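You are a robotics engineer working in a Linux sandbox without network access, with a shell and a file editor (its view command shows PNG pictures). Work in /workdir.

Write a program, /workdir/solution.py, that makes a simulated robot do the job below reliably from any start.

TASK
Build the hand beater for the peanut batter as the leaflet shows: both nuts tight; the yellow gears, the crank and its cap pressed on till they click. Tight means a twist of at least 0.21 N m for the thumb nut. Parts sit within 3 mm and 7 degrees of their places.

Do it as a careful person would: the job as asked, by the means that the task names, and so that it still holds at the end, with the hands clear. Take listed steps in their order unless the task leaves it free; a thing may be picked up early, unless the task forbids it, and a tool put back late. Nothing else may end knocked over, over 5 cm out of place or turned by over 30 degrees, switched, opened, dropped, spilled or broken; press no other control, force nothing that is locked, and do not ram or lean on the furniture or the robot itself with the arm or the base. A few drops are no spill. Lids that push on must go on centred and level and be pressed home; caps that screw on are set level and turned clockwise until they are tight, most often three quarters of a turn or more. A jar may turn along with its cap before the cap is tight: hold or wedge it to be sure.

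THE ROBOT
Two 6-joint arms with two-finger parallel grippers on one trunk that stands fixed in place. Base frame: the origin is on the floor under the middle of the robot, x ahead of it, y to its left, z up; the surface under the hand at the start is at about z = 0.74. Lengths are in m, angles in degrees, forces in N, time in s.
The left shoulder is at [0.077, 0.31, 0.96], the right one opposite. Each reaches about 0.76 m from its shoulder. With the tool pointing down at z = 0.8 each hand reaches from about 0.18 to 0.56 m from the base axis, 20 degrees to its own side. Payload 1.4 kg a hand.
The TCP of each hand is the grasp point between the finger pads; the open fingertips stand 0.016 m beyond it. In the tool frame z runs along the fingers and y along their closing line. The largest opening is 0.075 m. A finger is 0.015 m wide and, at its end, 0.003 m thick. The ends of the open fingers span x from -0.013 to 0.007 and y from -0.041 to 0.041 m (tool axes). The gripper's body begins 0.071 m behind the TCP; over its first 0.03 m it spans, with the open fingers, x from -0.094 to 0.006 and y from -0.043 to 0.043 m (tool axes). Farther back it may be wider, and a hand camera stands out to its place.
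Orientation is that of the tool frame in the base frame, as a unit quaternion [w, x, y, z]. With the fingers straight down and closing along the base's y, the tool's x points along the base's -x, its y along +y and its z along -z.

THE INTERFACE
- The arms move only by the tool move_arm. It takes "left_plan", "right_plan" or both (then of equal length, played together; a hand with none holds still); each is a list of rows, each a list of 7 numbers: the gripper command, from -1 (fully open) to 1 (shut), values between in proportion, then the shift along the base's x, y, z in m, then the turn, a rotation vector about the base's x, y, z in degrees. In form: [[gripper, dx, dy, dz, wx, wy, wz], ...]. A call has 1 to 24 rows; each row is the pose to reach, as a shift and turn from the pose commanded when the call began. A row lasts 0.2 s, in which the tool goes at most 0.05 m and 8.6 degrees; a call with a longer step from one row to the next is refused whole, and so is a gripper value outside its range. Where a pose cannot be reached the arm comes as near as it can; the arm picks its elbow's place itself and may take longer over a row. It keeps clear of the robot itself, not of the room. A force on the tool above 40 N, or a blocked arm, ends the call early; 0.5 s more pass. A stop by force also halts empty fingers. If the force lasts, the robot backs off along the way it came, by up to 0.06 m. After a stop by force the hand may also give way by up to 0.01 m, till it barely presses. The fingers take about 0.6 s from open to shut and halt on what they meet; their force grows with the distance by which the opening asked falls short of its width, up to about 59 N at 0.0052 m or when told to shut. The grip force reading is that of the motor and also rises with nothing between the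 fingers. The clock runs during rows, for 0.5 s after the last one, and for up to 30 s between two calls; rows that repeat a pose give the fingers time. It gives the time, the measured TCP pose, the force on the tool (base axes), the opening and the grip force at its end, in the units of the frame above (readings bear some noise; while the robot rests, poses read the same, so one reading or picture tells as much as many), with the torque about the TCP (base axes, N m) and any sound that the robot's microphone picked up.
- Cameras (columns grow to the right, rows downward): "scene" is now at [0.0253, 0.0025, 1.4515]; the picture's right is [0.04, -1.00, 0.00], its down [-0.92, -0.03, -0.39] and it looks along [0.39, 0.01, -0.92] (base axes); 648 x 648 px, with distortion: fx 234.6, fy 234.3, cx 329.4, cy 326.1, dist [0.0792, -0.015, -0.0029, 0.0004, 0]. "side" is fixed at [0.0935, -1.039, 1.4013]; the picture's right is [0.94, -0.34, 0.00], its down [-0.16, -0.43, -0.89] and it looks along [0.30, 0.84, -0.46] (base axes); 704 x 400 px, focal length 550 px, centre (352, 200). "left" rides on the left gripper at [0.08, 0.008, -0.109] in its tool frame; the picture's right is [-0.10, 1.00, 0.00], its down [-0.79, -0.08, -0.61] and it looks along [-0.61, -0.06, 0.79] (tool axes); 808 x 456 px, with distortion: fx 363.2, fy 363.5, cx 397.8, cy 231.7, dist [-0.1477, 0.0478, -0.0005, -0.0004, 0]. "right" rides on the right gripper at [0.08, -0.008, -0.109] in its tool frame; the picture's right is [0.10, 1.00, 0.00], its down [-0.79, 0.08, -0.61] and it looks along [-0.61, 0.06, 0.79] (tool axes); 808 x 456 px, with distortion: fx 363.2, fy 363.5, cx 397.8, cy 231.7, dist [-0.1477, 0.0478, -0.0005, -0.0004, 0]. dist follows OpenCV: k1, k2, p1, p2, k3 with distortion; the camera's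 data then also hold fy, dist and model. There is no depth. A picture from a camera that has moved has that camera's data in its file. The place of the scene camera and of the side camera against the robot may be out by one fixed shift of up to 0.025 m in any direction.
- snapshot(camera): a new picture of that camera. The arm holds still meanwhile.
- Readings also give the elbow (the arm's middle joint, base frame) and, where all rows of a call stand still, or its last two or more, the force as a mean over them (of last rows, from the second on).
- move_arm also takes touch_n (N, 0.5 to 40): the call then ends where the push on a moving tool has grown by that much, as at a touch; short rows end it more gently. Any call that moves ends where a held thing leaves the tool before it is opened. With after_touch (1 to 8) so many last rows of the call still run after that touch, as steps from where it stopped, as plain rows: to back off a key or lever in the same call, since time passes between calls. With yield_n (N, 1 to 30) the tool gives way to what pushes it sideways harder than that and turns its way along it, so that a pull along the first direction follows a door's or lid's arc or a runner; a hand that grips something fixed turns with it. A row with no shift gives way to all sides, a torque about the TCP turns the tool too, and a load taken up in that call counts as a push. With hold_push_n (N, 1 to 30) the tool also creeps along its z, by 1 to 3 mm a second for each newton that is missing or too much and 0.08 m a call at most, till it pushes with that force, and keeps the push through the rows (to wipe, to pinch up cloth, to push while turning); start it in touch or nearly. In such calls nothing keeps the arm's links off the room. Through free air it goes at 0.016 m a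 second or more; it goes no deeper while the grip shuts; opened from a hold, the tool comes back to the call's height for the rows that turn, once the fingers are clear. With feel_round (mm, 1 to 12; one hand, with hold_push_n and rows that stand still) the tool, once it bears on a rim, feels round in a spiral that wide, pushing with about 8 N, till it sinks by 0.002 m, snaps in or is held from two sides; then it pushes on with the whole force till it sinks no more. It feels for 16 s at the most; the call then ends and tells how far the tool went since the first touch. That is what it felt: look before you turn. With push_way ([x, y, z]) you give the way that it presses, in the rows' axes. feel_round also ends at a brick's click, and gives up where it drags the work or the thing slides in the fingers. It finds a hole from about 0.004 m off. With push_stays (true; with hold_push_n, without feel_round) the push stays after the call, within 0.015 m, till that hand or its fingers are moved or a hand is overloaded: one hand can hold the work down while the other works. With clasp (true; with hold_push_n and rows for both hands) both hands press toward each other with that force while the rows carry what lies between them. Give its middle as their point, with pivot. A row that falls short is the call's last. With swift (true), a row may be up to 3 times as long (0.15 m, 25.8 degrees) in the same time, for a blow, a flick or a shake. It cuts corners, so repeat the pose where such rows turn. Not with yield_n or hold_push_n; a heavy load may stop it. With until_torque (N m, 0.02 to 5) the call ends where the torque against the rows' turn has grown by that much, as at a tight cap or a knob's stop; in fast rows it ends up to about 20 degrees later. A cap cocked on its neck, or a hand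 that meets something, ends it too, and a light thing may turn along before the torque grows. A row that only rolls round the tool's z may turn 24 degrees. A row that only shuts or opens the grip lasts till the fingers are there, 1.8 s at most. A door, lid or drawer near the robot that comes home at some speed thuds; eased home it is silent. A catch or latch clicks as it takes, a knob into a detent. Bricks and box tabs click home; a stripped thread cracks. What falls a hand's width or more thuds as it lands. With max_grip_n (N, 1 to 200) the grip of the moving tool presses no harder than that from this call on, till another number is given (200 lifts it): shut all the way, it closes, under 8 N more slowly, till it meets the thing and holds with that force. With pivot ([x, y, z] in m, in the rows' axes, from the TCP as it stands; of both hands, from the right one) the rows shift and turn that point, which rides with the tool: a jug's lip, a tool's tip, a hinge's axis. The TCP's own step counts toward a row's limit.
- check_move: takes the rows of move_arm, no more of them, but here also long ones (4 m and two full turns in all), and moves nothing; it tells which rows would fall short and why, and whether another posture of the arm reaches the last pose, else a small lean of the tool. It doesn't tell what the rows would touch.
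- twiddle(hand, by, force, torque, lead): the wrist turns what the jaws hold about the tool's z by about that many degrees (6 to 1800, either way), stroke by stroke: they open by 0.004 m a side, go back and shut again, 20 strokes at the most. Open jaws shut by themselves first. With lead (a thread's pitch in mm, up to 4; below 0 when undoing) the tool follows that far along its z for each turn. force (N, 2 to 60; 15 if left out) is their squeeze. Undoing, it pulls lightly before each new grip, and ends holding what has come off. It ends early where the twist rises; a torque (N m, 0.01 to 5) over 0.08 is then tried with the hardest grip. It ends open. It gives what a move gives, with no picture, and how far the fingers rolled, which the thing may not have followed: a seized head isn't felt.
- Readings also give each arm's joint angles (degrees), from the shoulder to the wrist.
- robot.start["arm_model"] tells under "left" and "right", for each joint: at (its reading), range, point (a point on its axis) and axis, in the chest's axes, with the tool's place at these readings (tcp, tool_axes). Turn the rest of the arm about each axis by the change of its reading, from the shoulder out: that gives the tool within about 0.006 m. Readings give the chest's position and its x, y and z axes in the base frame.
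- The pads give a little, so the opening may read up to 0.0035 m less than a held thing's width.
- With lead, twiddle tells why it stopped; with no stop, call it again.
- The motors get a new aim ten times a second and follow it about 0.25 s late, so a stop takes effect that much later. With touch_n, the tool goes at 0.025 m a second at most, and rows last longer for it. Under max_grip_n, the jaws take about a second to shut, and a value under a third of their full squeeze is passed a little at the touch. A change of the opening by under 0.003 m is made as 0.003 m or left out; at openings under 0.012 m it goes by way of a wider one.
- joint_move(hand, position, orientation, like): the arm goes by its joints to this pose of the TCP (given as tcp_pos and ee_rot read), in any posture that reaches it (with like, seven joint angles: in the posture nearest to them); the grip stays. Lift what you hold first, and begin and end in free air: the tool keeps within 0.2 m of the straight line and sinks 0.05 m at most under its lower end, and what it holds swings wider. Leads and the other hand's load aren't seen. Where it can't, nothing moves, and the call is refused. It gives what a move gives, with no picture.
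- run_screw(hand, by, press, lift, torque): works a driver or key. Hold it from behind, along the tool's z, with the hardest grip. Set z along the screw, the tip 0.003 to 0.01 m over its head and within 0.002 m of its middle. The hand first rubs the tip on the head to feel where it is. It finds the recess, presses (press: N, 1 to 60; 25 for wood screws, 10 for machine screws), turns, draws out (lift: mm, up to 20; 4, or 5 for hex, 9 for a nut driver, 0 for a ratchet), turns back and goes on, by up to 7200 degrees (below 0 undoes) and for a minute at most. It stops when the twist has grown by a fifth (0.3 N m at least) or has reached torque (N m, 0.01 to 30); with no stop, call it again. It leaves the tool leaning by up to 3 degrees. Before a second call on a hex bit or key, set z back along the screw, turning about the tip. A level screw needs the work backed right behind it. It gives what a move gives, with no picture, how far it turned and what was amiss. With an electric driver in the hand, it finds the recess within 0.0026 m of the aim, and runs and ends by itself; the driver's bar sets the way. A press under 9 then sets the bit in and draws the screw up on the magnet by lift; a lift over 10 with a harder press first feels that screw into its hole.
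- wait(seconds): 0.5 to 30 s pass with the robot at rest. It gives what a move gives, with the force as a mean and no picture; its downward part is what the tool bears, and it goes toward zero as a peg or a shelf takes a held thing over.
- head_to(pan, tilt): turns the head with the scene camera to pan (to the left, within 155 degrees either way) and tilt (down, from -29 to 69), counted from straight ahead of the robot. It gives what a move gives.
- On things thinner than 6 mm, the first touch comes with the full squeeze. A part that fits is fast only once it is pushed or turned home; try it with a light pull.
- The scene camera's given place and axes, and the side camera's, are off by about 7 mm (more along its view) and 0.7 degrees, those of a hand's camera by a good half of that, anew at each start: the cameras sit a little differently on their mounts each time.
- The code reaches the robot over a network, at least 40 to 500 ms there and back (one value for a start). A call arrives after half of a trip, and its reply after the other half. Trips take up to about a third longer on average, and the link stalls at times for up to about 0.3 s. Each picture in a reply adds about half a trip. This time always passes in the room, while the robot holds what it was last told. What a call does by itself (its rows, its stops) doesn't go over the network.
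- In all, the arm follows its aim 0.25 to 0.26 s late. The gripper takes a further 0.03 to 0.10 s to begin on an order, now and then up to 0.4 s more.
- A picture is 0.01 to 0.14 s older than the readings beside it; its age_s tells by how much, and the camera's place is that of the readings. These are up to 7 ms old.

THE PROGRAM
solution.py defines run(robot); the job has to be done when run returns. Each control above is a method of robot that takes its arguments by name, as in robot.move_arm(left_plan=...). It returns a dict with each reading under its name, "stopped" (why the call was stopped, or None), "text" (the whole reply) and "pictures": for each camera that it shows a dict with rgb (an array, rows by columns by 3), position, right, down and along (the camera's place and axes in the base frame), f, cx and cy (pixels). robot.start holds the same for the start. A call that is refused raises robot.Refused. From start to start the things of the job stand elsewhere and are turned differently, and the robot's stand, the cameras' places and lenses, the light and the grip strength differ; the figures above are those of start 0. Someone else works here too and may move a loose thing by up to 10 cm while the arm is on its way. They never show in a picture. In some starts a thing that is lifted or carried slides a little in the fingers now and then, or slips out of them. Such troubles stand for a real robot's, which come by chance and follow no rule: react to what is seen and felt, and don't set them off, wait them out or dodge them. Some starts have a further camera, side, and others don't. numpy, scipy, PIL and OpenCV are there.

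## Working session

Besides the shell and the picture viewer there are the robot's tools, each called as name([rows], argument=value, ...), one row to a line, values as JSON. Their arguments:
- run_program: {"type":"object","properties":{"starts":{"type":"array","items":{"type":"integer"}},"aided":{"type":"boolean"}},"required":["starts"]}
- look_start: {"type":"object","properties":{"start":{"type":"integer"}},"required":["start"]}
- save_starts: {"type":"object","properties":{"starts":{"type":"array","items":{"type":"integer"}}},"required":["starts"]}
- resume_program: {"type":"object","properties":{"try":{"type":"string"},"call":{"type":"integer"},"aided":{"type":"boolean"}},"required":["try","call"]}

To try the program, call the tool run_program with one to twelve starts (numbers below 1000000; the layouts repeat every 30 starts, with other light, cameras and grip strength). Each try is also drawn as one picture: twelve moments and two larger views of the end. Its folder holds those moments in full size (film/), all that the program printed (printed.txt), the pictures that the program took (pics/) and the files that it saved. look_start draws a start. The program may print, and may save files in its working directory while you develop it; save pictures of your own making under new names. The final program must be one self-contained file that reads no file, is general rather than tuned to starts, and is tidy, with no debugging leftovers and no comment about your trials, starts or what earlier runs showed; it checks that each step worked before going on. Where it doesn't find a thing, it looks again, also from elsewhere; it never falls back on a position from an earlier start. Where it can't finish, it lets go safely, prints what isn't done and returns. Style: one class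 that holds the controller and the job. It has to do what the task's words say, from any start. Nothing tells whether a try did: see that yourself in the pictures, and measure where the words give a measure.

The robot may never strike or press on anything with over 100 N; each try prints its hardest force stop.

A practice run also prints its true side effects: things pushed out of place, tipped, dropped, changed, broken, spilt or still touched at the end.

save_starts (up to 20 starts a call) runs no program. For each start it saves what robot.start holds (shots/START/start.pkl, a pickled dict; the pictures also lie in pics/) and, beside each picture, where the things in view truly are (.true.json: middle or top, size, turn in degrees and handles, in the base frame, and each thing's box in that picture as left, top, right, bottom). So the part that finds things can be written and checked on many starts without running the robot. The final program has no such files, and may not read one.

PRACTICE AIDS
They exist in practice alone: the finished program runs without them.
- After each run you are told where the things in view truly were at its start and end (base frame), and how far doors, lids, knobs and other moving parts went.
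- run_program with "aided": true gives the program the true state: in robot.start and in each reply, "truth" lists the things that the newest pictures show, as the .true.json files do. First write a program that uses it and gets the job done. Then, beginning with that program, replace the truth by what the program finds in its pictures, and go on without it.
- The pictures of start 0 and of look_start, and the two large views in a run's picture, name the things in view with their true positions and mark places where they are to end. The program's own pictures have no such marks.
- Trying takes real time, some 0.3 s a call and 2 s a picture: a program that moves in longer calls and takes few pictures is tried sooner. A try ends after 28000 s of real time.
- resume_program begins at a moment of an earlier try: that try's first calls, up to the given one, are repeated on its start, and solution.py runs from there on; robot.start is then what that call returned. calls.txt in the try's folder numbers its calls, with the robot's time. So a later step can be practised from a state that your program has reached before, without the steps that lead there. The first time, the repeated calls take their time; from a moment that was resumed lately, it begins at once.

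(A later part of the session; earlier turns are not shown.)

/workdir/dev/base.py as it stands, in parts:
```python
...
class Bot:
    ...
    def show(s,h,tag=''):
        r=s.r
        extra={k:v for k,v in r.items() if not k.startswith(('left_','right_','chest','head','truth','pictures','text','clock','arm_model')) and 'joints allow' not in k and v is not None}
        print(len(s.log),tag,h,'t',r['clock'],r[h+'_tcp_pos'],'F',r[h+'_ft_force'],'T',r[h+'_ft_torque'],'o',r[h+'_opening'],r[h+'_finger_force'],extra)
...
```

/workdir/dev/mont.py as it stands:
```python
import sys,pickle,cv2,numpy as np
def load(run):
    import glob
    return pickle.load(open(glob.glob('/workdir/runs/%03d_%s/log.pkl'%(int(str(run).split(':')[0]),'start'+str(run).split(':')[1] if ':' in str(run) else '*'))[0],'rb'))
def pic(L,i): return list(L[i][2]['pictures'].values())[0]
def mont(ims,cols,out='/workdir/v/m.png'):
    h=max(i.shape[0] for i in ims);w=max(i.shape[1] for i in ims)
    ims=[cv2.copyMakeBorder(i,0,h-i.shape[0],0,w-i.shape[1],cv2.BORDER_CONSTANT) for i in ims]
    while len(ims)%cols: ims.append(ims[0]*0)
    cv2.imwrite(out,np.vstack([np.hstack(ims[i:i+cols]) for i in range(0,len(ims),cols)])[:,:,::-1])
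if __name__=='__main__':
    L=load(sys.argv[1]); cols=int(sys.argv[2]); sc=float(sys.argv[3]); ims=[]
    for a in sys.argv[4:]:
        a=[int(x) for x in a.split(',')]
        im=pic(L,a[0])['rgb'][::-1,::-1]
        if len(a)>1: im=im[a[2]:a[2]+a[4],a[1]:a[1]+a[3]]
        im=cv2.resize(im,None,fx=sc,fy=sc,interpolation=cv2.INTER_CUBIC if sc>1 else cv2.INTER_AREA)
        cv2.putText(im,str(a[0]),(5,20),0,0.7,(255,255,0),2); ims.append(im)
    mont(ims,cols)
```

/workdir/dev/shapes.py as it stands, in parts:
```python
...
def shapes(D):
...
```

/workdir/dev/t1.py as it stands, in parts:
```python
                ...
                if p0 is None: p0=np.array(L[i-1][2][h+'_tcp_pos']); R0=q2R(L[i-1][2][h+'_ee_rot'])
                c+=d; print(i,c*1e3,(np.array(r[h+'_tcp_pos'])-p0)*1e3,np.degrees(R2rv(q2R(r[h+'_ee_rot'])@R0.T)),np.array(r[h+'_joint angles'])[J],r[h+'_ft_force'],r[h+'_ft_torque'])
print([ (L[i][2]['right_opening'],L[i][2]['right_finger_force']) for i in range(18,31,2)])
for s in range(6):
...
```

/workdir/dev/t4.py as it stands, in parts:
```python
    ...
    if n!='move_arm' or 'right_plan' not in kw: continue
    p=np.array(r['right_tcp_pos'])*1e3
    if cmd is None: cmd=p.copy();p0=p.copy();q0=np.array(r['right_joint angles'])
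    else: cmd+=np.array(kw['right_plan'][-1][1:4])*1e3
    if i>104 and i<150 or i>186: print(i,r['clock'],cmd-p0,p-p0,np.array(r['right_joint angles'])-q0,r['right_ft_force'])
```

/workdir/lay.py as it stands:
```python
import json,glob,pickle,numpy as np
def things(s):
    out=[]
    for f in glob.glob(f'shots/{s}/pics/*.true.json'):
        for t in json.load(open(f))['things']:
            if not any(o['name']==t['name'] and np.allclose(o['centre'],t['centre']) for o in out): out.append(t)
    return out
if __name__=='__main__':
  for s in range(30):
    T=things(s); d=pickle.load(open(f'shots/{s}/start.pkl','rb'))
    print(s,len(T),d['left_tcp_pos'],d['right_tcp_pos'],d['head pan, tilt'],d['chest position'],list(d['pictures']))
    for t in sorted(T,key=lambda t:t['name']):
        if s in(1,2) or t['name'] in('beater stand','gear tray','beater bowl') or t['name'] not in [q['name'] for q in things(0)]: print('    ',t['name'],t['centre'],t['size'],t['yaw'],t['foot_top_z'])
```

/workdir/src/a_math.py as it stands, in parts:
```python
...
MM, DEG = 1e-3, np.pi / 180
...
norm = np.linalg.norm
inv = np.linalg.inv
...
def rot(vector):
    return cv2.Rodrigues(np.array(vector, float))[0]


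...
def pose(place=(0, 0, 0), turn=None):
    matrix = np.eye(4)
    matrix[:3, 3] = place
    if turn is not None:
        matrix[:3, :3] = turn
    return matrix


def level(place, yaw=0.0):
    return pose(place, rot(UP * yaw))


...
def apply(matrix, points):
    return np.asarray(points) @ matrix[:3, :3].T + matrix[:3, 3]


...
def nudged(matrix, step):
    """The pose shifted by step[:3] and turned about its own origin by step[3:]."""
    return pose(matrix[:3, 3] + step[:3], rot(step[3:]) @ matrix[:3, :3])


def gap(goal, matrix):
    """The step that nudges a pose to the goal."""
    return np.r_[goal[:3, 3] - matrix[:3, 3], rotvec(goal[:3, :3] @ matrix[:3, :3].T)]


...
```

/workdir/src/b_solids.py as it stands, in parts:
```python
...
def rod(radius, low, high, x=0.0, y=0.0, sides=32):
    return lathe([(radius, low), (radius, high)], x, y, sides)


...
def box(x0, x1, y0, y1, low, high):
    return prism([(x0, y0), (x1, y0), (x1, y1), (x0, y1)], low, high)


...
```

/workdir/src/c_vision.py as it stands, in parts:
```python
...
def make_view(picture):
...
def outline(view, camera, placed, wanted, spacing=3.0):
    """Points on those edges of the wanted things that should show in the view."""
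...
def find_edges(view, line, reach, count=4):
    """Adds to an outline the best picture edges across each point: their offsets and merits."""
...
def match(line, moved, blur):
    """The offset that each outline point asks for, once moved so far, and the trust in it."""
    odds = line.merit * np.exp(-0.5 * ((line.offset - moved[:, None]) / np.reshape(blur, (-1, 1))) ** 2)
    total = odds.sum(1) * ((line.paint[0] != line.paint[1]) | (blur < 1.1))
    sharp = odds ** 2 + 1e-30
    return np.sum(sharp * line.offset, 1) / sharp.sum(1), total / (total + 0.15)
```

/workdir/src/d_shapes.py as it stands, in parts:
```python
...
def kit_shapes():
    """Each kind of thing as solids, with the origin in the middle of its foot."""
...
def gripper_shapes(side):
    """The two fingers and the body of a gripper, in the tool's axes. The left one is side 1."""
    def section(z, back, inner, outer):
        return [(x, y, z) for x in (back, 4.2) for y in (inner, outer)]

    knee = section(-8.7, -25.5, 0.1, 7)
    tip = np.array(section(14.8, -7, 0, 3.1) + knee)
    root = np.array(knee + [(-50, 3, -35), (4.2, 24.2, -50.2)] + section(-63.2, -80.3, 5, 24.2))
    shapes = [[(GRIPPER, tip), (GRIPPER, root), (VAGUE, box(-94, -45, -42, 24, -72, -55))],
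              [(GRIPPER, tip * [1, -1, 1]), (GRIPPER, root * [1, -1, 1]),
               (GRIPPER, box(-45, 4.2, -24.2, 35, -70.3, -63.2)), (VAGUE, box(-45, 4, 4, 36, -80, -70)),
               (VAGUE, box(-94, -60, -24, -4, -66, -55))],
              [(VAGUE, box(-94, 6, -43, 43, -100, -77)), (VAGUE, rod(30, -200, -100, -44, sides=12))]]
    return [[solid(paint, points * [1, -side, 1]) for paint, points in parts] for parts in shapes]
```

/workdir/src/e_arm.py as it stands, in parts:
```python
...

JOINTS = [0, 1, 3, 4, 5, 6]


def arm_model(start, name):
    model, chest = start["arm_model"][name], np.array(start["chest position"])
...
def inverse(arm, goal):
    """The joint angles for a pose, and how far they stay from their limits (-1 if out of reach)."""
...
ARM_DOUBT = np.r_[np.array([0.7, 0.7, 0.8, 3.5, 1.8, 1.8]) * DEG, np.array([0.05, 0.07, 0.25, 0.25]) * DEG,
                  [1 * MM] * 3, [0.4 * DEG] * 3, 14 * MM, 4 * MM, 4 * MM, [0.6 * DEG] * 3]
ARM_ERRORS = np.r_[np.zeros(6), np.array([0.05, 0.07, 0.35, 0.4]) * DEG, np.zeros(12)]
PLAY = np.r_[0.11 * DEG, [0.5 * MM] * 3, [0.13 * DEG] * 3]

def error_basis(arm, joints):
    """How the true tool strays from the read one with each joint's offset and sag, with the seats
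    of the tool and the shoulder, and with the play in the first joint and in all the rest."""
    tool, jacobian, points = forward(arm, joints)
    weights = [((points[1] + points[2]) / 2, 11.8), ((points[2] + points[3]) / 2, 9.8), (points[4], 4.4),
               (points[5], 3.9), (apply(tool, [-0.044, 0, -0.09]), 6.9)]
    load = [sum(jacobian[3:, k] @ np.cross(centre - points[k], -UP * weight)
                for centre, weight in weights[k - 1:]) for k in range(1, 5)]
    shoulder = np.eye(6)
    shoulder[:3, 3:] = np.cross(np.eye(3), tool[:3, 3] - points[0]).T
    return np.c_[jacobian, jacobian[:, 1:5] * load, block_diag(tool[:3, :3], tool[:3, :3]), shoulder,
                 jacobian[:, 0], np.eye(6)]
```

```bash
cd /workdir; cat > src/g_model.py <<'E'


class BeaterBuilder:
    """Builds the beater, guided by a Kalman filter over the arms' errors and all things' poses."""

    def __init__(self, robot):
        self.robot = robot
        self.shapes = kit_shapes()
        self.state, self.doubt = np.zeros(0), np.zeros((0, 0))
        self.things = []
        self.left, self.right = self.hands = [self.make_hand("left", 1), self.make_hand("right", -1)]
        self.head = self.make_frame(None, np.eye(4), spread(12, 0.7))
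        self.take_reading(robot.start)

    # ------------------------------------------------------------ the model of the world

    def make_frame(self, parent, local, doubt, **more):
        slots = len(self.state) + np.arange(len(doubt))
        self.state = np.r_[self.state, np.zeros(len(doubt))]
        self.doubt = block_diag(self.doubt, np.diag(doubt ** 2))
        return Rec(number=slots[0], parent=parent, local=local, slots=slots, basis=np.eye(6), **more)

    def make_hand(self, name, side):
        *fingers, body = gripper_shapes(side)
        hand = self.make_frame(None, None, np.r_[ARM_DOUBT, PLAY], name=name, side=side, kind="hand",
                               pieces=body, arm=arm_model(self.robot.start, name), joints=None,
                               opening=0.0, grip=-1.0)
        self.state[hand.slots[:len(ARM_ERRORS)]] = ARM_ERRORS
        hand.camera = self.make_frame(hand, MOUNTS[name], np.r_[2 * MM, 2.5 * MM, 5 * MM, [0.3 * DEG] * 3])
        hand.camera.basis = block_diag(MOUNTS[name][:3, :3], np.eye(3))
        hand.fingers = [self.make_frame(hand, None, spread(0, 0), kind="finger", pieces=pieces)
                        for pieces in fingers]
        return hand

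    def make_thing(self, kind, place, doubt, parent=None):
        thing = self.make_frame(None, place, doubt, kind=kind, pieces=self.shapes[kind])
        self.anchor(thing, parent, place, doubt)
        self.things.append(thing)
        return thing

    def place(self, frame):
        if frame is None:
            return np.eye(4)
        return self.place(frame.parent) @ nudged(frame.local, frame.basis @ self.state[frame.slots])

    def twists(self, frame):
        """How a frame moves with each state, as a twist about the base's origin."""
        if frame is None:
            return np.zeros((6, len(self.state)))
        twists, axes = self.twists(frame.parent), self.place(frame.parent)[:3, :3]
        twists[:, frame.slots] += lever(-self.place(frame)[:3, 3]) @ block_diag(axes, axes) @ frame.basis
        return twists

    def reset(self, frame, local, doubt):
        frame.local = local
        self.state[frame.slots] = self.doubt[frame.slots] = self.doubt[:, frame.slots] = 0
        self.loosen(frame, doubt)

    def anchor(self, thing, parent, place, doubt):
        thing.parent = parent
        self.reset(thing, inv(self.place(parent)) @ place, doubt)

    def loosen(self, frame, doubt):
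        self.doubt[frame.slots, frame.slots] += doubt ** 2

    def take_reading(self, reply):
        self.reply = reply
        for hand in self.hands:
            w, x, y, z = reply[hand.name + "_ee_rot"]
            hand.local = pose(reply[hand.name + "_tcp_pos"], Rotation.from_quat([x, y, z, w]).as_matrix())
            joints = np.radians(reply[hand.name + "_joint angles"])[JOINTS]
            if hand.joints is not None:
                turned, play = joints - hand.joints, hand.slots[-len(PLAY):]
                kept = np.exp(-np.r_[abs(turned[0]) / (0.3 * DEG), [norm(turned) / (40 * DEG)] * 6])
                self.state[play] *= kept
                self.doubt[play] *= kept[:, None]
                self.doubt[:, play] *= kept
                self.doubt[play, play] += (1 - kept ** 2) * PLAY ** 2
            hand.joints, hand.basis = joints, error_basis(hand.arm, joints)
            opening = reply[hand.name + "_opening"]
            if abs(opening - hand.opening) > 0.5 * MM or hand.fingers[0].local is None:
                hand.opening = opening
                for finger, way in zip(hand.fingers, (-hand.side, hand.side)):
                    give = 0.1 if opening > 74 * MM else 0.5
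                    self.reset(finger, pose((0, way * opening / 2, 0)), np.eye(6)[1] * give * MM)
        return reply

    # ------------------------------------------------------------ fitting the model to pictures

    def bodies(self):
        return self.things + [body for hand in self.hands for body in [hand] + hand.fingers]

    def view_from(self, hand, picture=None):
        name = hand.name if hand else "scene"
        view = make_view(picture or self.robot.snapshot(camera=name)["pictures"][name])
        view.camera = hand.camera if hand else self.head
        (hand or self.head).local = view.told @ inv(MOUNTS[name]) if hand else view.told
        return view

    def trace(self, view, wanted):
        bodies = wanted + [body for body in self.bodies() if body not in wanted]
        return outline(view, self.place(view.camera), [(body.pieces, self.place(body)) for body in bodies],
                       range(len(wanted)))

    def fit(self, view, wanted):
        """Draws the outlines of the wanted things onto the picture's edges, and so updates the model.
        Gives for each thing the share of its outline that was found (nan where too little shows)."""
        prior, size = self.state.copy(), len(self.state)
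        eye = self.place(view.camera)[:3, 3]
        centres = [self.place(thing)[:3, 3] for thing in wanted]
        root = np.linalg.cholesky(self.doubt + 1e-14 * np.eye(size))
        slack = block_diag(*[lever(-centre) * spread(0.04 + 0.5 * norm(centre - eye), 0.12)
                             for centre in centres]).reshape(len(wanted), 6, -1)
        steps, widest = np.zeros(size + 6 * len(wanted)), 30.0
        while True:
            line = self.trace(view, wanted)
            if not len(line.point):
                self.state = prior
                return np.full(len(wanted), np.nan)
            sway = np.array([np.c_[(self.twists(thing) - self.twists(view.camera)) @ root, loose]
                             for thing, loose in zip(wanted, slack)])
            pull = np.c_[line.slope, np.cross(line.point, line.slope)]
            pull = (np.eye(len(wanted))[line.owner, :, None] * pull[:, None]).reshape(len(pull), -1)
            sway = sway.reshape(pull.shape[1], -1)
            unsure = np.clip(1.5 * np.sqrt(np.sum(pull @ (sway @ sway.T) * pull, 1)), 1.5, widest)
            widest, before = unsure.max(), steps
            find_edges(view, line, int(2 * widest + 1))
            for share in (1, 1, 0.8, 0.6, 0.45):
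                moved, blur = pull @ (sway @ (steps - before)), np.maximum(unsure * share, 0.7)
                offset, trust = match(line, moved, blur)
                weighted = pull.T * trust / (2 * blur ** 2)
                information = np.eye(len(steps)) + sway.T @ (weighted @ pull) @ sway
                steps = np.linalg.solve(information, sway.T @ (weighted @ (offset + pull @ (sway @ before))))
            self.state = prior + root @ steps[:size]
            if widest < 1.6:
                break
            widest = max(1.5, widest * 0.55)
        self.doubt = root @ inv(information)[:size, :size] @ root.T
        view.line, view.trust = line, trust  # DEV
        counts = np.bincount(line.owner, minlength=len(wanted))
        return np.bincount(line.owner, trust, len(wanted)) / np.where(counts < 10, np.nan, counts)
E
cat >> src/a_math.py <<'E'


def lever(arm):
    """Carries a twist over to a point that lies this far from where it was given."""
    carry = np.eye(6)
    carry[:3, 3:] = np.cross(np.eye(3), arm).T
    return carry


def spread(millimetres, degrees):
    return np.r_[np.broadcast_to(millimetres, 3) * MM, np.broadcast_to(degrees, 3) * DEG]
E
python3 - <<'E'
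s=open('/workdir/src/e_arm.py').read()
s=s.replace("""    shoulder = np.eye(6)
    shoulder[:3, 3:] = np.cross(np.eye(3), tool[:3, 3] - points[0]).T
    return np.c_[jacobian, jacobian[:, 1:5] * load, block_diag(tool[:3, :3], tool[:3, :3]), shoulder,
                 jacobian[:, 0], np.eye(6)]""","""    return np.c_[jacobian, jacobian[:, 1:5] * load, block_diag(tool[:3, :3], tool[:3, :3]),
                 lever(tool[:3, 3] - points[0]), jacobian[:, 0], np.eye(6)]""")
s=s.replace("JOINTS = [0, 1, 3, 4, 5, 6]\n",'''JOINTS = [0, 1, 3, 4, 5, 6]
MOUNTS = {"left": pose([0.0801, 0.0079, -0.109], rot(np.radians([-28.41, -31.39, 91.77]))),
          "right": pose([0.0801, -0.0079, -0.109], rot(np.radians([-30.55, -27.74, 81.1])))}
''')
open('/workdir/src/e_arm.py','w').write(s)
E
cat > dev/lib.py <<'E'
import os
os.environ['OPENBLAS_NUM_THREADS']='1'
import sys,glob,pickle,time,json
sys.path.insert(0,'/workdir'); sys.path.insert(0,'/workdir/dev')
_src=''.join(open(f).read() for f in sorted(glob.glob('/workdir/src/*.py')))
_fn=f'/tmp/all_{os.getpid()}.py'; open(_fn,'w').write(_src)
exec(compile(_src,_fn,'exec'))
from mont import mont,load
import lay
np.set_printoptions(precision=2,suppress=True,linewidth=200)
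U=spread(1,1)
KIND={'beater stand':'stand','beater bowl':'bowl','spacer sleeve':'sleeve','gear deck':'deck','beater whisk':'whisk','small gear':'yellow gear','large gear':'blue gear','gear bridge':'bridge','thumb nut':'nut','beater crank':'crank','hub cap':'cap','gear tray':'tray','whisk tray':'tray'}
def truepose(t):
    P=level([*t['centre'][:2],t['foot_top_z'][0]],t['yaw']*DEG)
    return P@pose((-.0235,0,0)) if 'crank' in t['name'] else P
def draw(view,sc=2,flip=True,line=None):
    im=cv2.resize(view.rgb,None,fx=sc,fy=sc,interpolation=cv2.INTER_CUBIC)
    tr=getattr(view,'trust',None) if line is None else None
    line=line or view.line
    for i,p in enumerate(line.pixel):
        c=(0,255,0) if tr is None or tr[i]>.4 else (255,0,255)
        cv2.circle(im,tuple(int(v) for v in np.round(((p+.5)*sc-.5)*16)),14,c,-1,cv2.LINE_AA,4)
    return im[::-1,::-1].copy() if flip else im
E
cat > dev/t5.py <<'E'
from lib import *
s=int(sys.argv[1]); L=load(f'5:{s}')
B=BeaterBuilder(Rec(start=L[0][2]))
for h in B.hands:
    t=time.time(); q=B.fit(B.view_from(h,L[0][2]['pictures'][h.name]),h.fingers); print(q,B.state[h.camera.slots]/U,time.time()-t)
for t in lay.things(s):
    B.make_thing(KIND[t['name']],truepose(t),spread([1,1,.1],[.02,.02,1]))
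ims=[];prev={}
for i,(n,kw,r) in enumerate(L):
    if i<60: continue
    if n=='move_arm': B.take_reading(r); continue
    h=getattr(B,kw['camera']); v=B.view_from(h,r['pictures'][h.name]); t=time.time(); P=B.place(h)
    W=h.fingers+B.things
    q=B.fit(v,W); st=[k for k,w in enumerate(W) if w.kind=='stand'][0]
    if i<130 or 225<i<250 or 145<i<186: print(i,h.name,'%.2f'%(time.time()-t),q[[0,1,st]],'inn',gap(B.place(h),P)/U,'q1 %.1f lash %.2f'%(h.joints[0]/DEG,B.state[h.slots[-7]]/DEG))
    if i in(61,63,228,230): ims.append(draw(v,1))
for h in B.hands: print(B.state[h.slots[:22]]/ARM_DOUBT)
mont(ims,2)
E
cd dev; python3 t5.py 0
```

```text
[0.68 0.8 ] [ 0.3   1.44 -4.16  0.45  0.17  0.05] 0.09280896186828613
[0.73 0.77] [-1.72 -1.36  2.33 -0.39 -0.42  0.1 ] 0.0597689151763916Traceback (most recent call last):
  File "/workdir/dev/t5.py", line 14, in <module>
    q=B.fit(v,W); st=[k for k,w in enumerate(W) if w.kind=='stand'][0]
                     ~~~~~~~~~~~~~~~~~~~~~~~~~~~~~~~~~~~~~~~~~~~~~~^^^
IndexError: list index out of range
```

```bash
cd /workdir; sed -i "s#f'shots/{s}/pics#f'/workdir/shots/{s}/pics#" lay.py; cd dev; python3 t5.py 0
```

```text
[0.68 0.8 ] [ 0.3   1.44 -4.16  0.45  0.17  0.05] 0.09715580940246582
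[0.73 0.77] [-1.72 -1.36  2.33 -0.39 -0.42  0.1 ] 0.0596003532409668
61 right 0.50 [0.76 0.77 0.66] inn [ 0.47 -1.78  2.59  1.57  1.13 -1.42] q1 40.7 lash -0.01
63 right 0.31 [0.62 0.77 0.62] inn [ 0.12 -0.2   1.28 -0.46 -0.28  0.03] q1 27.0 lash 0.02
65 right 0.19 [0.73 0.75 0.56] inn [ 0.52 -0.65 -0.1   0.09  0.05 -0.02] q1 39.2 lash -0.04
67 right 0.21 [0.74 0.78 0.59] inn [-0.67 -0.5  -0.17 -0.17  0.08  0.12] q1 36.3 lash 0.04
69 right 0.11 [0.75 0.78 0.62] inn [-0.6  -0.12  0.64 -0.02 -0.15  0.04] q1 23.6 lash 0.02
71 right 0.21 [0.74 0.74 0.54] inn [ 0.13  0.57 -0.27  0.09  0.05 -0.11] q1 35.9 lash 0.00
73 right 0.13 [0.73 0.77 0.6 ] inn [-0.32 -0.07  0.33 -0.04 -0.07  0.15] q1 34.2 lash 0.04
75 right 0.14 [0.7  0.74 0.56] inn [ 0.34 -0.31 -0.21 -0.01  0.   -0.03] q1 46.0 lash -0.03
77 right 0.21 [0.74 0.78 0.62] inn [ 0.16  0.02 -0.06 -0.02 -0.06 -0.03] q1 48.2 lash -0.01
79 right 0.21 [0.69 0.77 0.66] inn [-0.26  0.28  0.27  0.01 -0.01  0.02] q1 24.6 lash 0.02
81 right 0.18 [0.74 0.77 0.58] inn [ 0.74 -1.3   0.28  0.04 -0.02 -0.18] q1 26.7 lash -0.12
83 right 0.13 [0.68 0.78 0.62] inn [ 0.96 -0.93  0.31  0.11  0.06 -0.16] q1 29.4 lash -0.11
85 right 0.13 [0.68 0.77 0.6 ] inn [ 0.25 -1.17  0.16 -0.08 -0.   -0.07] q1 30.5 lash -0.10
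87 right 0.19 [0.75 0.74 0.53] inn [-0.25  0.23 -0.24  0.09 -0.01  0.05] q1 43.5 lash 0.03
89 right 0.12 [0.65 0.77 0.61] inn [-0.43  1.12  0.03 -0.04 -0.05  0.09] q1 28.6 lash 0.10
91 right 0.12 [0.75 0.75 0.58] inn [-0.28 -0.25 -0.1  -0.01 -0.02 -0.03] q1 33.7 lash -0.01
93 right 0.11 [0.75 0.79 0.57] inn [-0.59  0.66  0.44  0.01 -0.01  0.1 ] q1 26.5 lash 0.07
95 right 0.11 [0.74 0.75 0.5 ] inn [ 0.43 -0.8   0.02  0.05 -0.03 -0.13] q1 36.4 lash -0.08
97 right 0.09 [0.76 0.75 0.55] inn [ 0.91 -0.51 -0.71 -0.13  0.08  0.09] q1 40.8 lash -0.06
99 right 0.10 [0.78 0.74 0.57] inn [-0.67  0.7   0.21  0.02 -0.07 -0.  ] q1 29.7 lash 0.07
101 right 0.11 [0.75 0.73 0.56] inn [ 0.11  0.05  0.07  0.02 -0.07 -0.02] q1 46.0 lash -0.00
103 right 0.13 [0.75 0.76 0.56] inn [-1.19  1.82  0.43  0.02 -0.08  0.16] q1 37.3 lash 0.17
105 right 0.11 [0.76 0.76 0.54] inn [-0.72  1.28 -0.68 -0.01  0.05  0.13] q1 33.8 lash 0.13
107 right 0.04 [0.77 0.76 0.53] inn [ 0.04 -0.13  0.06  0.02  0.    0.01] q1 33.8 lash 0.12
109 right 0.07 [0.76 0.74 0.53] inn [ 0.15 -0.1   0.15  0.01 -0.02 -0.  ] q1 33.9 lash 0.07
111 right 0.09 [0.76 0.76 0.54] inn [-0.26  0.34  0.24  0.04 -0.    0.06] q1 33.8 lash 0.10
113 right 0.11 [0.76 0.75 0.56] inn [-0.12  0.26  0.04  0.01 -0.01  0.04] q1 33.6 lash 0.08
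115 right 0.04 [0.77 0.76 0.57] inn [0.   0.13 0.01 0.01 0.01 0.01] q1 33.6 lash 0.09
117 right 0.04 [0.77 0.76 0.55] inn [ 0.05  0.    0.   -0.01  0.   -0.01] q1 33.6 lash 0.09
119 right 0.04 [0.76 0.76 0.56] inn [ 0.05 -0.06 -0.01 -0.01  0.   -0.01] q1 33.6 lash 0.08
121 right 0.04 [0.76 0.76 0.56] inn [ 0.02 -0.02  0.01 -0.    0.   -0.01] q1 33.6 lash 0.08
123 right 0.07 [0.76 0.76 0.54] inn [ 0.06 -0.15 -0.16 -0.03  0.02 -0.01] q1 33.7 lash 0.04
125 right 0.04 [0.76 0.75 0.55] inn [ 0.15 -0.22 -0.04 -0.    0.01 -0.03] q1 33.7 lash 0.02
127 right 0.08 [0.76 0.74 0.54] inn [ 0.25 -0.53 -0.09 -0.    0.02 -0.06] q1 33.8 lash -0.04
129 right 0.07 [0.76 0.74 0.55] inn [ 0.34 -0.49 -0.01  0.02  0.   -0.06] q1 33.9 lash -0.09
147 right 0.08 [0.76 0.76 0.55] inn [ 0.48 -0.45  0.09  0.01 -0.03 -0.08] q1 33.8 lash -0.04
149 right 0.05 [0.77 0.76 0.56] inn [ 0.02  0.01  0.   -0.    0.   -0.  ] q1 33.8 lash -0.04
151 right 0.12 [0.76 0.75 0.55] inn [ 0.46 -0.57  0.1   0.   -0.02 -0.09] q1 34.0 lash -0.10
153 right 0.09 [0.76 0.76 0.55] inn [ 0.15 -0.15 -0.01  0.01 -0.01 -0.02] q1 34.1 lash -0.09
155 right 0.09 [0.76 0.76 0.55] inn [ 0.16 -0.19 -0.01  0.    0.   -0.03] q1 34.2 lash -0.09
157 right 0.09 [0.76 0.76 0.55] inn [-0.13  0.22 -0.03 -0.    0.01  0.03] q1 34.1 lash -0.04
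159 right 0.08 [0.76 0.76 0.56] inn [-0.63  0.83 -0.   -0.01  0.01  0.12] q1 34.0 lash 0.08
161 right 0.08 [0.76 0.76 0.55] inn [-0.37  0.49 -0.06 -0.01  0.01  0.06] q1 34.1 lash 0.12
163 right 0.13 [0.76 0.76 0.56] inn [-0.43  0.58 -0.14  0.01  0.02  0.06] q1 33.9 lash 0.13
165 right 0.04 [0.76 0.77 0.55] inn [-0.   -0.01  0.    0.    0.   -0.01] q1 33.9 lash 0.13
167 right 0.09 [0.76 0.77 0.54] inn [-0.22  0.37  0.03 -0.01 -0.01  0.05] q1 33.8 lash 0.14
169 right 0.04 [0.76 0.77 0.54] inn [-0.01  0.04  0.01 -0.   -0.    0.  ] q1 33.8 lash 0.14
171 right 0.09 [0.76 0.74 0.54] inn [-0.33  0.32 -0.08 -0.01  0.01  0.05] q1 33.7 lash 0.15
173 right 0.09 [0.76 0.74 0.55] inn [-0.11  0.2  -0.02 -0.01 -0.01  0.02] q1 33.6 lash 0.13
175 right 0.13 [0.76 0.74 0.53] inn [-0.09  0.3   0.01 -0.01  0.    0.04] q1 33.4 lash 0.10
177 right 0.05 [0.76 0.75 0.52] inn [0.01 0.02 0.02 0.   0.01 0.  ] q1 33.4 lash 0.10
179 right 0.09 [0.76 0.73 0.55] inn [ 0.08 -0.29  0.02 -0.02  0.   -0.02] q1 33.5 lash 0.04
181 right 0.05 [0.76 0.74 0.54] inn [-0.01 -0.02  0.02 -0.   -0.    0.  ] q1 33.5 lash 0.04
183 right 0.08 [0.76 0.74 0.54] inn [ 0.5  -0.52  0.09  0.01 -0.02 -0.09] q1 33.6 lash -0.04
185 right 0.09 [0.76 0.75 0.54] inn [ 0.3  -0.42  0.16  0.03 -0.01 -0.06] q1 33.7 lash -0.09
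228 left 0.36 [0.66 0.77 0.61] inn [ 3.1  13.99 -2.42  1.97  4.83  1.13] q1 26.5 lash -0.01
230 left 0.24 [0.74 0.74 0.53] inn [ 0.1  -1.34 -1.34 -0.18  0.11  0.14] q1 40.6 lash -0.01
232 left 0.21 [0.71 0.77 0.51] inn [-1.41 -2.32  0.81  0.17  0.07 -0.14] q1 31.1 lash 0.12
234 left 0.21 [0.61 0.75 0.67] inn [ 0.02 -0.16  0.19 -0.16  0.02 -0.16] q1 16.1 lash 0.04
236 left 0.22 [0.69 0.76 0.48] inn [-2.    1.28 -0.45 -0.04  0.13  0.13] q1 31.0 lash -0.01
238 left 0.18 [0.7 0.7 0.6] inn [ 0.81 -0.52  1.03 -0.04 -0.16 -0.12] q1 31.1 lash 0.00
240 left 0.23 [0.69 0.76 0.5 ] inn [ 0.94  1.54 -0.16 -0.02  0.03  0.13] q1 32.2 lash -0.13
242 left 0.18 [0.7  0.77 0.58] inn [-0.93 -1.3  -0.14 -0.04  0.06 -0.16] q1 29.5 lash 0.13
244 left 0.16 [0.71 0.76 0.54] inn [ 0.52  0.09  0.07 -0.01  0.01  0.08] q1 29.6 lash 0.06
246 left 0.17 [0.67 0.73 0.54] inn [ 0.25  0.42  0.61 -0.08 -0.05  0.13] q1 30.7 lash -0.05
248 left 0.16 [0.7  0.76 0.51] inn [ 0.7   1.46 -0.56  0.04  0.02 -0.03] q1 38.0 lash -0.10
[-0.28 -0.38 -0.37  1.63 -0.37  0.57  0.91  0.27  1.3   2.    1.6   0.2  -0.54 -0.45  0.56 -0.19  1.6   0.83 -0.12  0.49 -0.1   0.24]
[-0.21 -0.58  0.14  0.07 -0.74  1.29  0.69  0.97  0.55  2.11  0.39  0.46  1.08  0.37  1.37  0.15  0.16 -0.94  0.26 -0.79 -0.44 -0.18]
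```

```bash
cd /workdir; python3 - <<'E'
s=open('src/g_model.py').read()
a=s.index("    def take_reading"); b=s.index("            opening = reply[")
s=s[:a]+'''    def follow(self, hand, read):
        """Moves the modelled hand to a new reading. The first joint trails by its backlash."""
        joints, _ = inverse(hand.arm, read)
        turned, play = joints - hand.joints, hand.slots[-len(PLAY):]
        free = self.state[play[0]] - turned[0]
        lash = np.clip(free, -BACKLASH, BACKLASH)
        kept = np.exp(-np.r_[abs(free - lash) / DEG + abs(turned[0]) / DEG, [norm(turned) / (40 * DEG)] * 6])
        self.state[play] = np.r_[lash, (self.state[play] * kept)[1:]]
        self.doubt[play] *= kept[:, None]
        self.doubt[:, play] *= kept
        self.doubt[play, play] += (1 - kept ** 2) * PLAY ** 2
        hand.local, hand.joints, hand.basis = read, joints, error_basis(hand.arm, joints)

    def take_reading(self, reply):
        for hand in self.hands:
            turn = Rotation.from_quat(np.roll(reply[hand.name + "_ee_rot"], -1)).as_matrix()
            self.follow(hand, pose(reply[hand.name + "_tcp_pos"], turn))
'''+s[b:]
s=s.replace("joints=None,","joints=np.zeros(6),")
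s=s.replace('''        (hand or self.head).local = view.told @ inv(MOUNTS[name]) if hand else view.told
''','''        if hand:
            self.follow(hand, view.told @ inv(MOUNTS[name]))
        else:
            self.head.local = view.told
''')
open('src/g_model.py','w').write(s)
s=open('src/e_arm.py').read()
s=s.replace("PLAY = np.r_[0.11 * DEG,","BACKLASH = 0.12 * DEG\nPLAY = np.r_[0.07 * DEG,")
open('src/e_arm.py','w').write(s)
s=open('src/d_shapes.py').read()
s=s.replace("(VAGUE, rod(30, -200, -100, -44, sides=12))]]","(VAGUE, rod(30, -200, -100, -44, sides=12)),\n               (VAGUE, box(0, 95, -20, 20, -135, -112))]]")
open('src/d_shapes.py','w').write(s)
E
cat >> src/b_solids.py <<'E'


def clearance(ones, others, most=0.03):
    """About the least distance between two lists of (solids, pose) pairs."""
    ones, others = ([(piece, matrix) for pieces, matrix in placed for piece in pieces]
                    for placed in (ones, others))
    a, b = (np.array([[*apply(matrix, piece.centre), piece.radius] for piece, matrix in placed])
            for placed in (ones, others))
    apart = norm(a[:, None, :3] - b[:, :3], axis=2) - a[:, None, 3] - b[:, 3]
    for i, j in sorted(np.argwhere(apart < most).tolist(), key=lambda pair: apart[tuple(pair)]):
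        for (piece, matrix), (other, there) in ((ones[i], others[j]), (others[j], ones[i])):
            if apart[i, j] < most:
                points = apply(inv(there) @ matrix, piece.spots)
                points = points[norm(points - other.centre, axis=1) < other.radius + most]
                most = (points @ other.planes[:, :3].T + other.planes[:, 3]).max(1).min(initial=most)
    return most
E
cat > dev/harness.py <<'E'
from lib import *
import hashlib,traceback
def key(r): return hashlib.md5(repr((r['clock'],list(r['left_tcp_pos']),list(r['right_tcp_pos']))).encode()).hexdigest()[:12]
STD=('left_','right_','chest','head','truth','pictures','text','clock','arm_model')
class Proxy:
    def __init__(s,robot): s.r=robot; s.start=robot.start; s.Refused=robot.Refused; s.n=0; s.last=robot.start; s.lastn=0; s.truth=robot.start.get('truth'); s.f=open('log.pk','wb'); s.dump('start',{},robot.start); s.verbose=True; s.npic=0
    def dump(s,name,kw,r):
        r=dict(r); r['pictures']={k:{**p,'rgb':cv2.imencode('.png',np.asarray(p['rgb']),[cv2.IMWRITE_PNG_COMPRESSION,1])[1]} for k,p in (r.get('pictures') or {}).items()}
        pickle.dump((name,kw,r),s.f); s.f.flush()
    def __getattr__(s,name):
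        def call(**kw):
            s.n+=1; r=getattr(s.r,name)(**kw); s.dump(name,kw,r)
            if r.get('truth'): s.truth=r['truth']
            if name=='snapshot': s.npic+=1
            if 'left_tcp_pos' in r:
                s.last=r; s.lastn=s.n
                extra={k:v for k,v in r.items() if (not k.startswith(STD) or k.split('_',1)[-1] not in('tcp_pos','ee_rot','ft_force','ft_torque','opening','finger_force','elbow','joint angles') and k.startswith(STD[:2])) and 'joints allow' not in k and 'mean' not in k and v is not None}
                for h in('left','right'):
                    if s.verbose and (h+'_plan' in kw or kw.get('hand')==h):
                        rows=kw.get(h+'_plan',[[0]*7]); o={k:v for k,v in kw.items() if 'plan' not in k and k not in('push_way','pivot')}
                        f=lambda v,n=1:' '.join(f'{x:.{n}f}' for x in v)
                        print(f"   #{s.n} {h[0]} {len(rows)}r d[{f(np.array(rows[-1][1:])*[1e3,1e3,1e3,1,1,1])}] p[{f(np.array(r[h+'_tcp_pos'])*1e3)}] F[{f(r[h+'_ft_force'],0)}] T[{f(r[h+'_ft_torque'],2)}] o{r[h+'_opening']*1e3:.1f}/{r[h+'_finger_force']:.0f}",o or '',extra or '')
            return r
        return call
def readlog(run):
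    f=open(glob.glob('/workdir/runs/%03d_%s/log.pk'%(int(str(run).split(':')[0]),'start'+str(run).split(':')[1] if ':' in str(run) else '*'))[0],'rb'); L=[]
    while True:
        try: L.append(pickle.load(f))
        except EOFError: return L
def unpack(r): return {**r,'pictures':{k:{**p,'rgb':cv2.imdecode(p['rgb'],1)} for k,p in r['pictures'].items()}}
def checkpoint(B,tag):
    if not isinstance(B.robot,Proxy): return
    B.take_reading(B.robot.wait(seconds=0.5)); os.makedirs('/workdir/ck',exist_ok=True)
    pickle.dump({k:v for k,v in B.__dict__.items() if k!='robot'},open(f'/workdir/ck/{key(B.robot.last)}.pkl','wb'))
    print(f'== CK {tag} call {B.robot.n} clock {B.robot.last["clock"]} pics {B.robot.npic}',flush=True)
def restore(robot):
    if 'arm_model' in robot.start and robot.start['clock']<1: return BeaterBuilder(robot)
    B=BeaterBuilder.__new__(BeaterBuilder); B.__dict__=pickle.load(open(f'/workdir/ck/{key(robot.start)}.pkl','rb')); B.robot=robot
    B.shapes=kit_shapes()
    for t in B.things: t.pieces=B.shapes[t.kind]
    for h in B.hands: h.fingers[0].pieces,h.fingers[1].pieces,h.pieces=gripper_shapes(h.side)
    return B
def truth(B,kind):
    for t in B.robot.truth or []:
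        if KIND.get(t['name'])==kind: print('      truth',kind,np.array(t['centre'])*1e3,'yaw',t.get('yaw'),'tilt',t.get('tilt'),(np.array(t['foot_top_z'])-.74)*1e3)
def note(B,view,wanted,q):
    print(f'   #{B.robot.n} fit',view.camera.parent.name if view.camera.parent else 'scene',' '.join(f'{w.kind[:6]}:{x:.2f}' for w,x in zip(wanted,q) if x==x))
    if hasattr(view,'line'):
        os.makedirs('o',exist_ok=True); cv2.imwrite(f'o/{B.robot.n}.jpg',draw(view,2,view.camera.parent is not None)[:,:,::-1],[cv2.IMWRITE_JPEG_QUALITY,88])
BeaterBuilder.checkpoint=checkpoint; BeaterBuilder.truth=truth; BeaterBuilder.note=note
def run(robot):
    import exp
    t=time.time(); B=restore(Proxy(robot))
    try: exp.main(B)
    except Exception: print(traceback.format_exc())
    print('real',int(time.time()-t),'cpu',int(time.process_time()),'calls',B.robot.n,'pics',B.robot.npic)
E
cat > solution.py <<'E'
import sys; sys.path.insert(0,'/workdir/dev')
from harness import run
E
cd dev; python3 t5.py 3 | cut -c1-110 | sed -n '1,30p;52,70p'; head -5 ../runs/005_start0/calls.txt; head -c 600 ../shots/0/pics/000_right.true.json
```

```text
[0.75 0.76] [ 3.85  0.23  2.73 -0.09 -0.27  0.32] 0.08557343482971191
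[0.73 0.79] [ 0.98  1.56 -2.64 -0.39 -0.29 -0.2 ] 0.06196141242980957
61 right 0.27 [0.8  0.77 0.62] inn [-1.89  0.36  2.38  1.62 -0.02 -1.73] q1 49.2 lash -0.12
63 right 0.17 [0.57 0.74 0.63] inn [ 0.29 -1.21  1.55 -0.65  0.02 -0.43] q1 36.1 lash 0.08
65 right 0.17 [0.75 0.78 0.52] inn [ 0.46  0.25 -0.04 -0.02  0.26  0.13] q1 48.0 lash -0.11
67 right 0.22 [0.7  0.76 0.56] inn [-0.95  0.    0.01 -0.17 -0.05  0.17] q1 45.5 lash 0.09
69 right 0.12 [0.72 0.76 0.59] inn [ 0.22 -0.59  0.69  0.21 -0.1  -0.09] q1 32.7 lash 0.02
71 right 0.20 [0.71 0.76 0.51] inn [-0.    0.3  -0.12  0.1   0.17  0.09] q1 45.2 lash -0.10
73 right 0.14 [0.65 0.74 0.59] inn [-0.03  0.34  0.65 -0.12 -0.09  0.01] q1 43.1 lash 0.02
75 right 0.14 [0.74 0.77 0.52] inn [-0.5  -0.   -0.37 -0.06  0.01  0.16] q1 55.4 lash -0.08
77 right 0.15 [0.73 0.77 0.58] inn [ 0.16 -0.07  0.05  0.   -0.08 -0.08] q1 56.6 lash -0.14
79 right 0.12 [0.68 0.76 0.62] inn [ 0.44 -0.58  0.17  0.02  0.02 -0.07] q1 33.0 lash 0.02
81 right 0.12 [0.7  0.75 0.55] inn [ 0.21 -0.05  0.17  0.    0.14 -0.13] q1 37.2 lash -0.14
83 right 0.13 [0.61 0.74 0.62] inn [-0.52  1.14  0.3   0.04 -0.03  0.18] q1 38.5 lash -0.03
85 right 0.09 [0.66 0.75 0.59] inn [ 0.47 -0.85  0.34 -0.02  0.02 -0.05] q1 39.0 lash -0.18
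87 right 0.08 [0.62 0.75 0.6 ] inn [-0.22  0.24  0.15 -0.07  0.01 -0.07] q1 38.3 lash 0.03
89 right 0.09 [0.73 0.75 0.56] inn [-0.05 -0.19 -0.32  0.07  0.03  0.02] q1 44.6 lash -0.12
91 right 0.12 [0.72 0.77 0.54] inn [ 0.17  0.09  0.28  0.05 -0.06 -0.03] q1 35.6 lash 0.04
93 right 0.12 [0.69 0.73 0.47] inn [-0.43 -0.19 -0.25  0.02  0.02  0.04] q1 44.5 lash -0.11
95 right 0.13 [0.76 0.79 0.53] inn [ 0.36 -0.06 -0.65 -0.01  0.03  0.04] q1 49.5 lash -0.13
97 right 0.13 [0.65 0.72 0.53] inn [-0.35  0.06 -0.04 -0.01 -0.05 -0.09] q1 39.3 lash -0.01
99 right 0.14 [0.74 0.78 0.55] inn [ 0.34 -0.03  0.51  0.   -0.04  0.05] q1 55.8 lash -0.13
101 right 0.08 [0.7  0.75 0.6 ] inn [ 0.76 -0.75  0.01  0.05 -0.01 -0.1 ] q1 37.9 lash 0.05
103 right 0.12 [0.74 0.76 0.52] inn [ 0.01 -0.01  0.08  0.05  0.14  0.03] q1 45.0 lash -0.12
105 right 0.13 [0.71 0.76 0.53] inn [-0.54  0.26 -0.39 -0.04  0.01 -0.04] q1 43.6 lash 0.04
107 right 0.05 [0.74 0.77 0.54] inn [ 0.48 -0.39 -0.12  0.01 -0.01 -0.06] q1 43.6 lash 0.05
109 right 0.08 [0.74 0.76 0.54] inn [-0.19  0.3   0.18  0.02 -0.02  0.06] q1 43.5 lash 0.06
111 right 0.09 [0.74 0.75 0.53] inn [-0.7   0.79 -0.23 -0.02  0.02  0.14] q1 43.5 lash 0.01
113 right 0.08 [0.74 0.75 0.52] inn [-0.11  0.21  0.35  0.07 -0.02  0.06] q1 43.5 lash -0.09
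115 right 0.07 [0.74 0.76 0.53] inn [ 0.07 -0.02  0.08 -0.   -0.02 -0.02] q1 43.2 lash 0.01
175 right 0.09 [0.73 0.75 0.52] inn [-0.04 -0.07 -0.24 -0.05  0.02 -0.02] q1 43.2 lash 0.07
177 right 0.05 [0.75 0.76 0.53] inn [-0.05  0.15  0.19  0.04 -0.01  0.02] q1 43.2 lash 0.03
179 right 0.05 [0.74 0.75 0.52] inn [ 0.    0.04  0.06  0.01 -0.    0.01] q1 43.3 lash -0.02
181 right 0.05 [0.72 0.75 0.52] inn [-0.03  0.03 -0.04 -0.    0.    0.01] q1 43.4 lash -0.09
183 right 0.05 [0.75 0.77 0.52] inn [ 0.17 -0.22  0.08  0.01 -0.   -0.03] q1 43.4 lash -0.15
185 right 0.09 [0.74 0.77 0.53] inn [ 0.32 -0.4   0.07  0.   -0.   -0.06] q1 43.5 lash -0.17
228 left 0.42 [0.69 0.75 0.55] inn [0.41 1.84 3.83 1.46 0.59 0.77] q1 35.7 lash -0.02
230 left 0.18 [0.65 0.76 0.56] inn [ 1.28  0.57  0.32  0.34 -0.36 -0.17] q1 22.5 lash 0.12
232 left 0.18 [0.73 0.78 0.56] inn [ 0.48 -0.49 -1.13 -0.03 -0.03 -0.22] q1 38.8 lash -0.10
234 left 0.24 [0.71 0.75 0.57] inn [ 0.14 -0.7  -0.16 -0.16 -0.02 -0.1 ] q1 37.4 lash 0.11
236 left 0.13 [0.71 0.75 0.49] inn [-0.25  0.04  0.16  0.03  0.02 -0.01] q1 27.8 lash 0.13
238 left 0.12 [0.6  0.77 0.68] inn [ 0.55  0.4  -0.06 -0.17  0.02  0.  ] q1 9.5 lash 0.11
240 left 0.13 [0.71 0.78 0.49] inn [ 0.52  0.33 -0.01 -0.11  0.09 -0.02] q1 28.2 lash -0.11
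242 left 0.16 [0.72 0.76 0.59] inn [-0.99  0.26  0.2   0.22 -0.06  0.05] q1 27.8 lash 0.13
244 left 0.15 [0.69 0.78 0.52] inn [ 0.65  0.39  0.18 -0.01 -0.06  0.04] q1 29.1 lash -0.15
246 left 0.17 [0.71 0.72 0.58] inn [-0.13 -0.01  0.11 -0.06  0.14 -0.07] q1 25.6 lash 0.14
248 left 0.10 [0.71 0.78 0.52] inn [-0.55 -0.33  0.13  0.01 -0.07 -0.04] q1 25.9 lash -0.09
[-0.04  0.32  0.04  0.41  0.22  0.28  0.59  0.95  0.7   2.47  1.63 -0.04 -0.12 -0.04  1.   -0.05  0.49 -0.48  
[-0.02 -0.11 -0.17 -0.03 -0.28  1.32  0.47  0.9   0.84  2.92  0.7   0.08  0.57  0.36  0.98  0.27 -0.02 -0.9  -
1 2.5 s move_arm
2 4.1 s move_arm
3 4.5 s snapshot
4 8.2 s move_arm
5 11.6 s move_arm
{"time_s": 0.0, "things": [{"name": "beater stand", "centre": [0.506, 0.018, 0.808], "size": [0.2, 0.14, 0.137], "yaw": -82.0, "tilt": 0, "foot_top_z": [0.74, 0.877], "box": [421, 199, 628, 359]}, {"name": "beater bowl", "centre": [0.412, 0.319, 0.778], "size": [0.124, 0.124, 0.06], "yaw": -89.0, "tilt": 0, "foot_top_z": [0.748, 0.808], "box": [720, 163, 810, 276]}, {"name": "gear deck", "centre": [0.608, -0.248, 0.771], "size": [0.188, 0.052, 0.026], "yaw": -91.0, "tilt": 0, "foot_top_z": [0.758, 0.784], "box": [291, 304, 364, 336]}, {"name": "spacer sleeve", "centre": [0.508, 0.215, 0.781], 
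```

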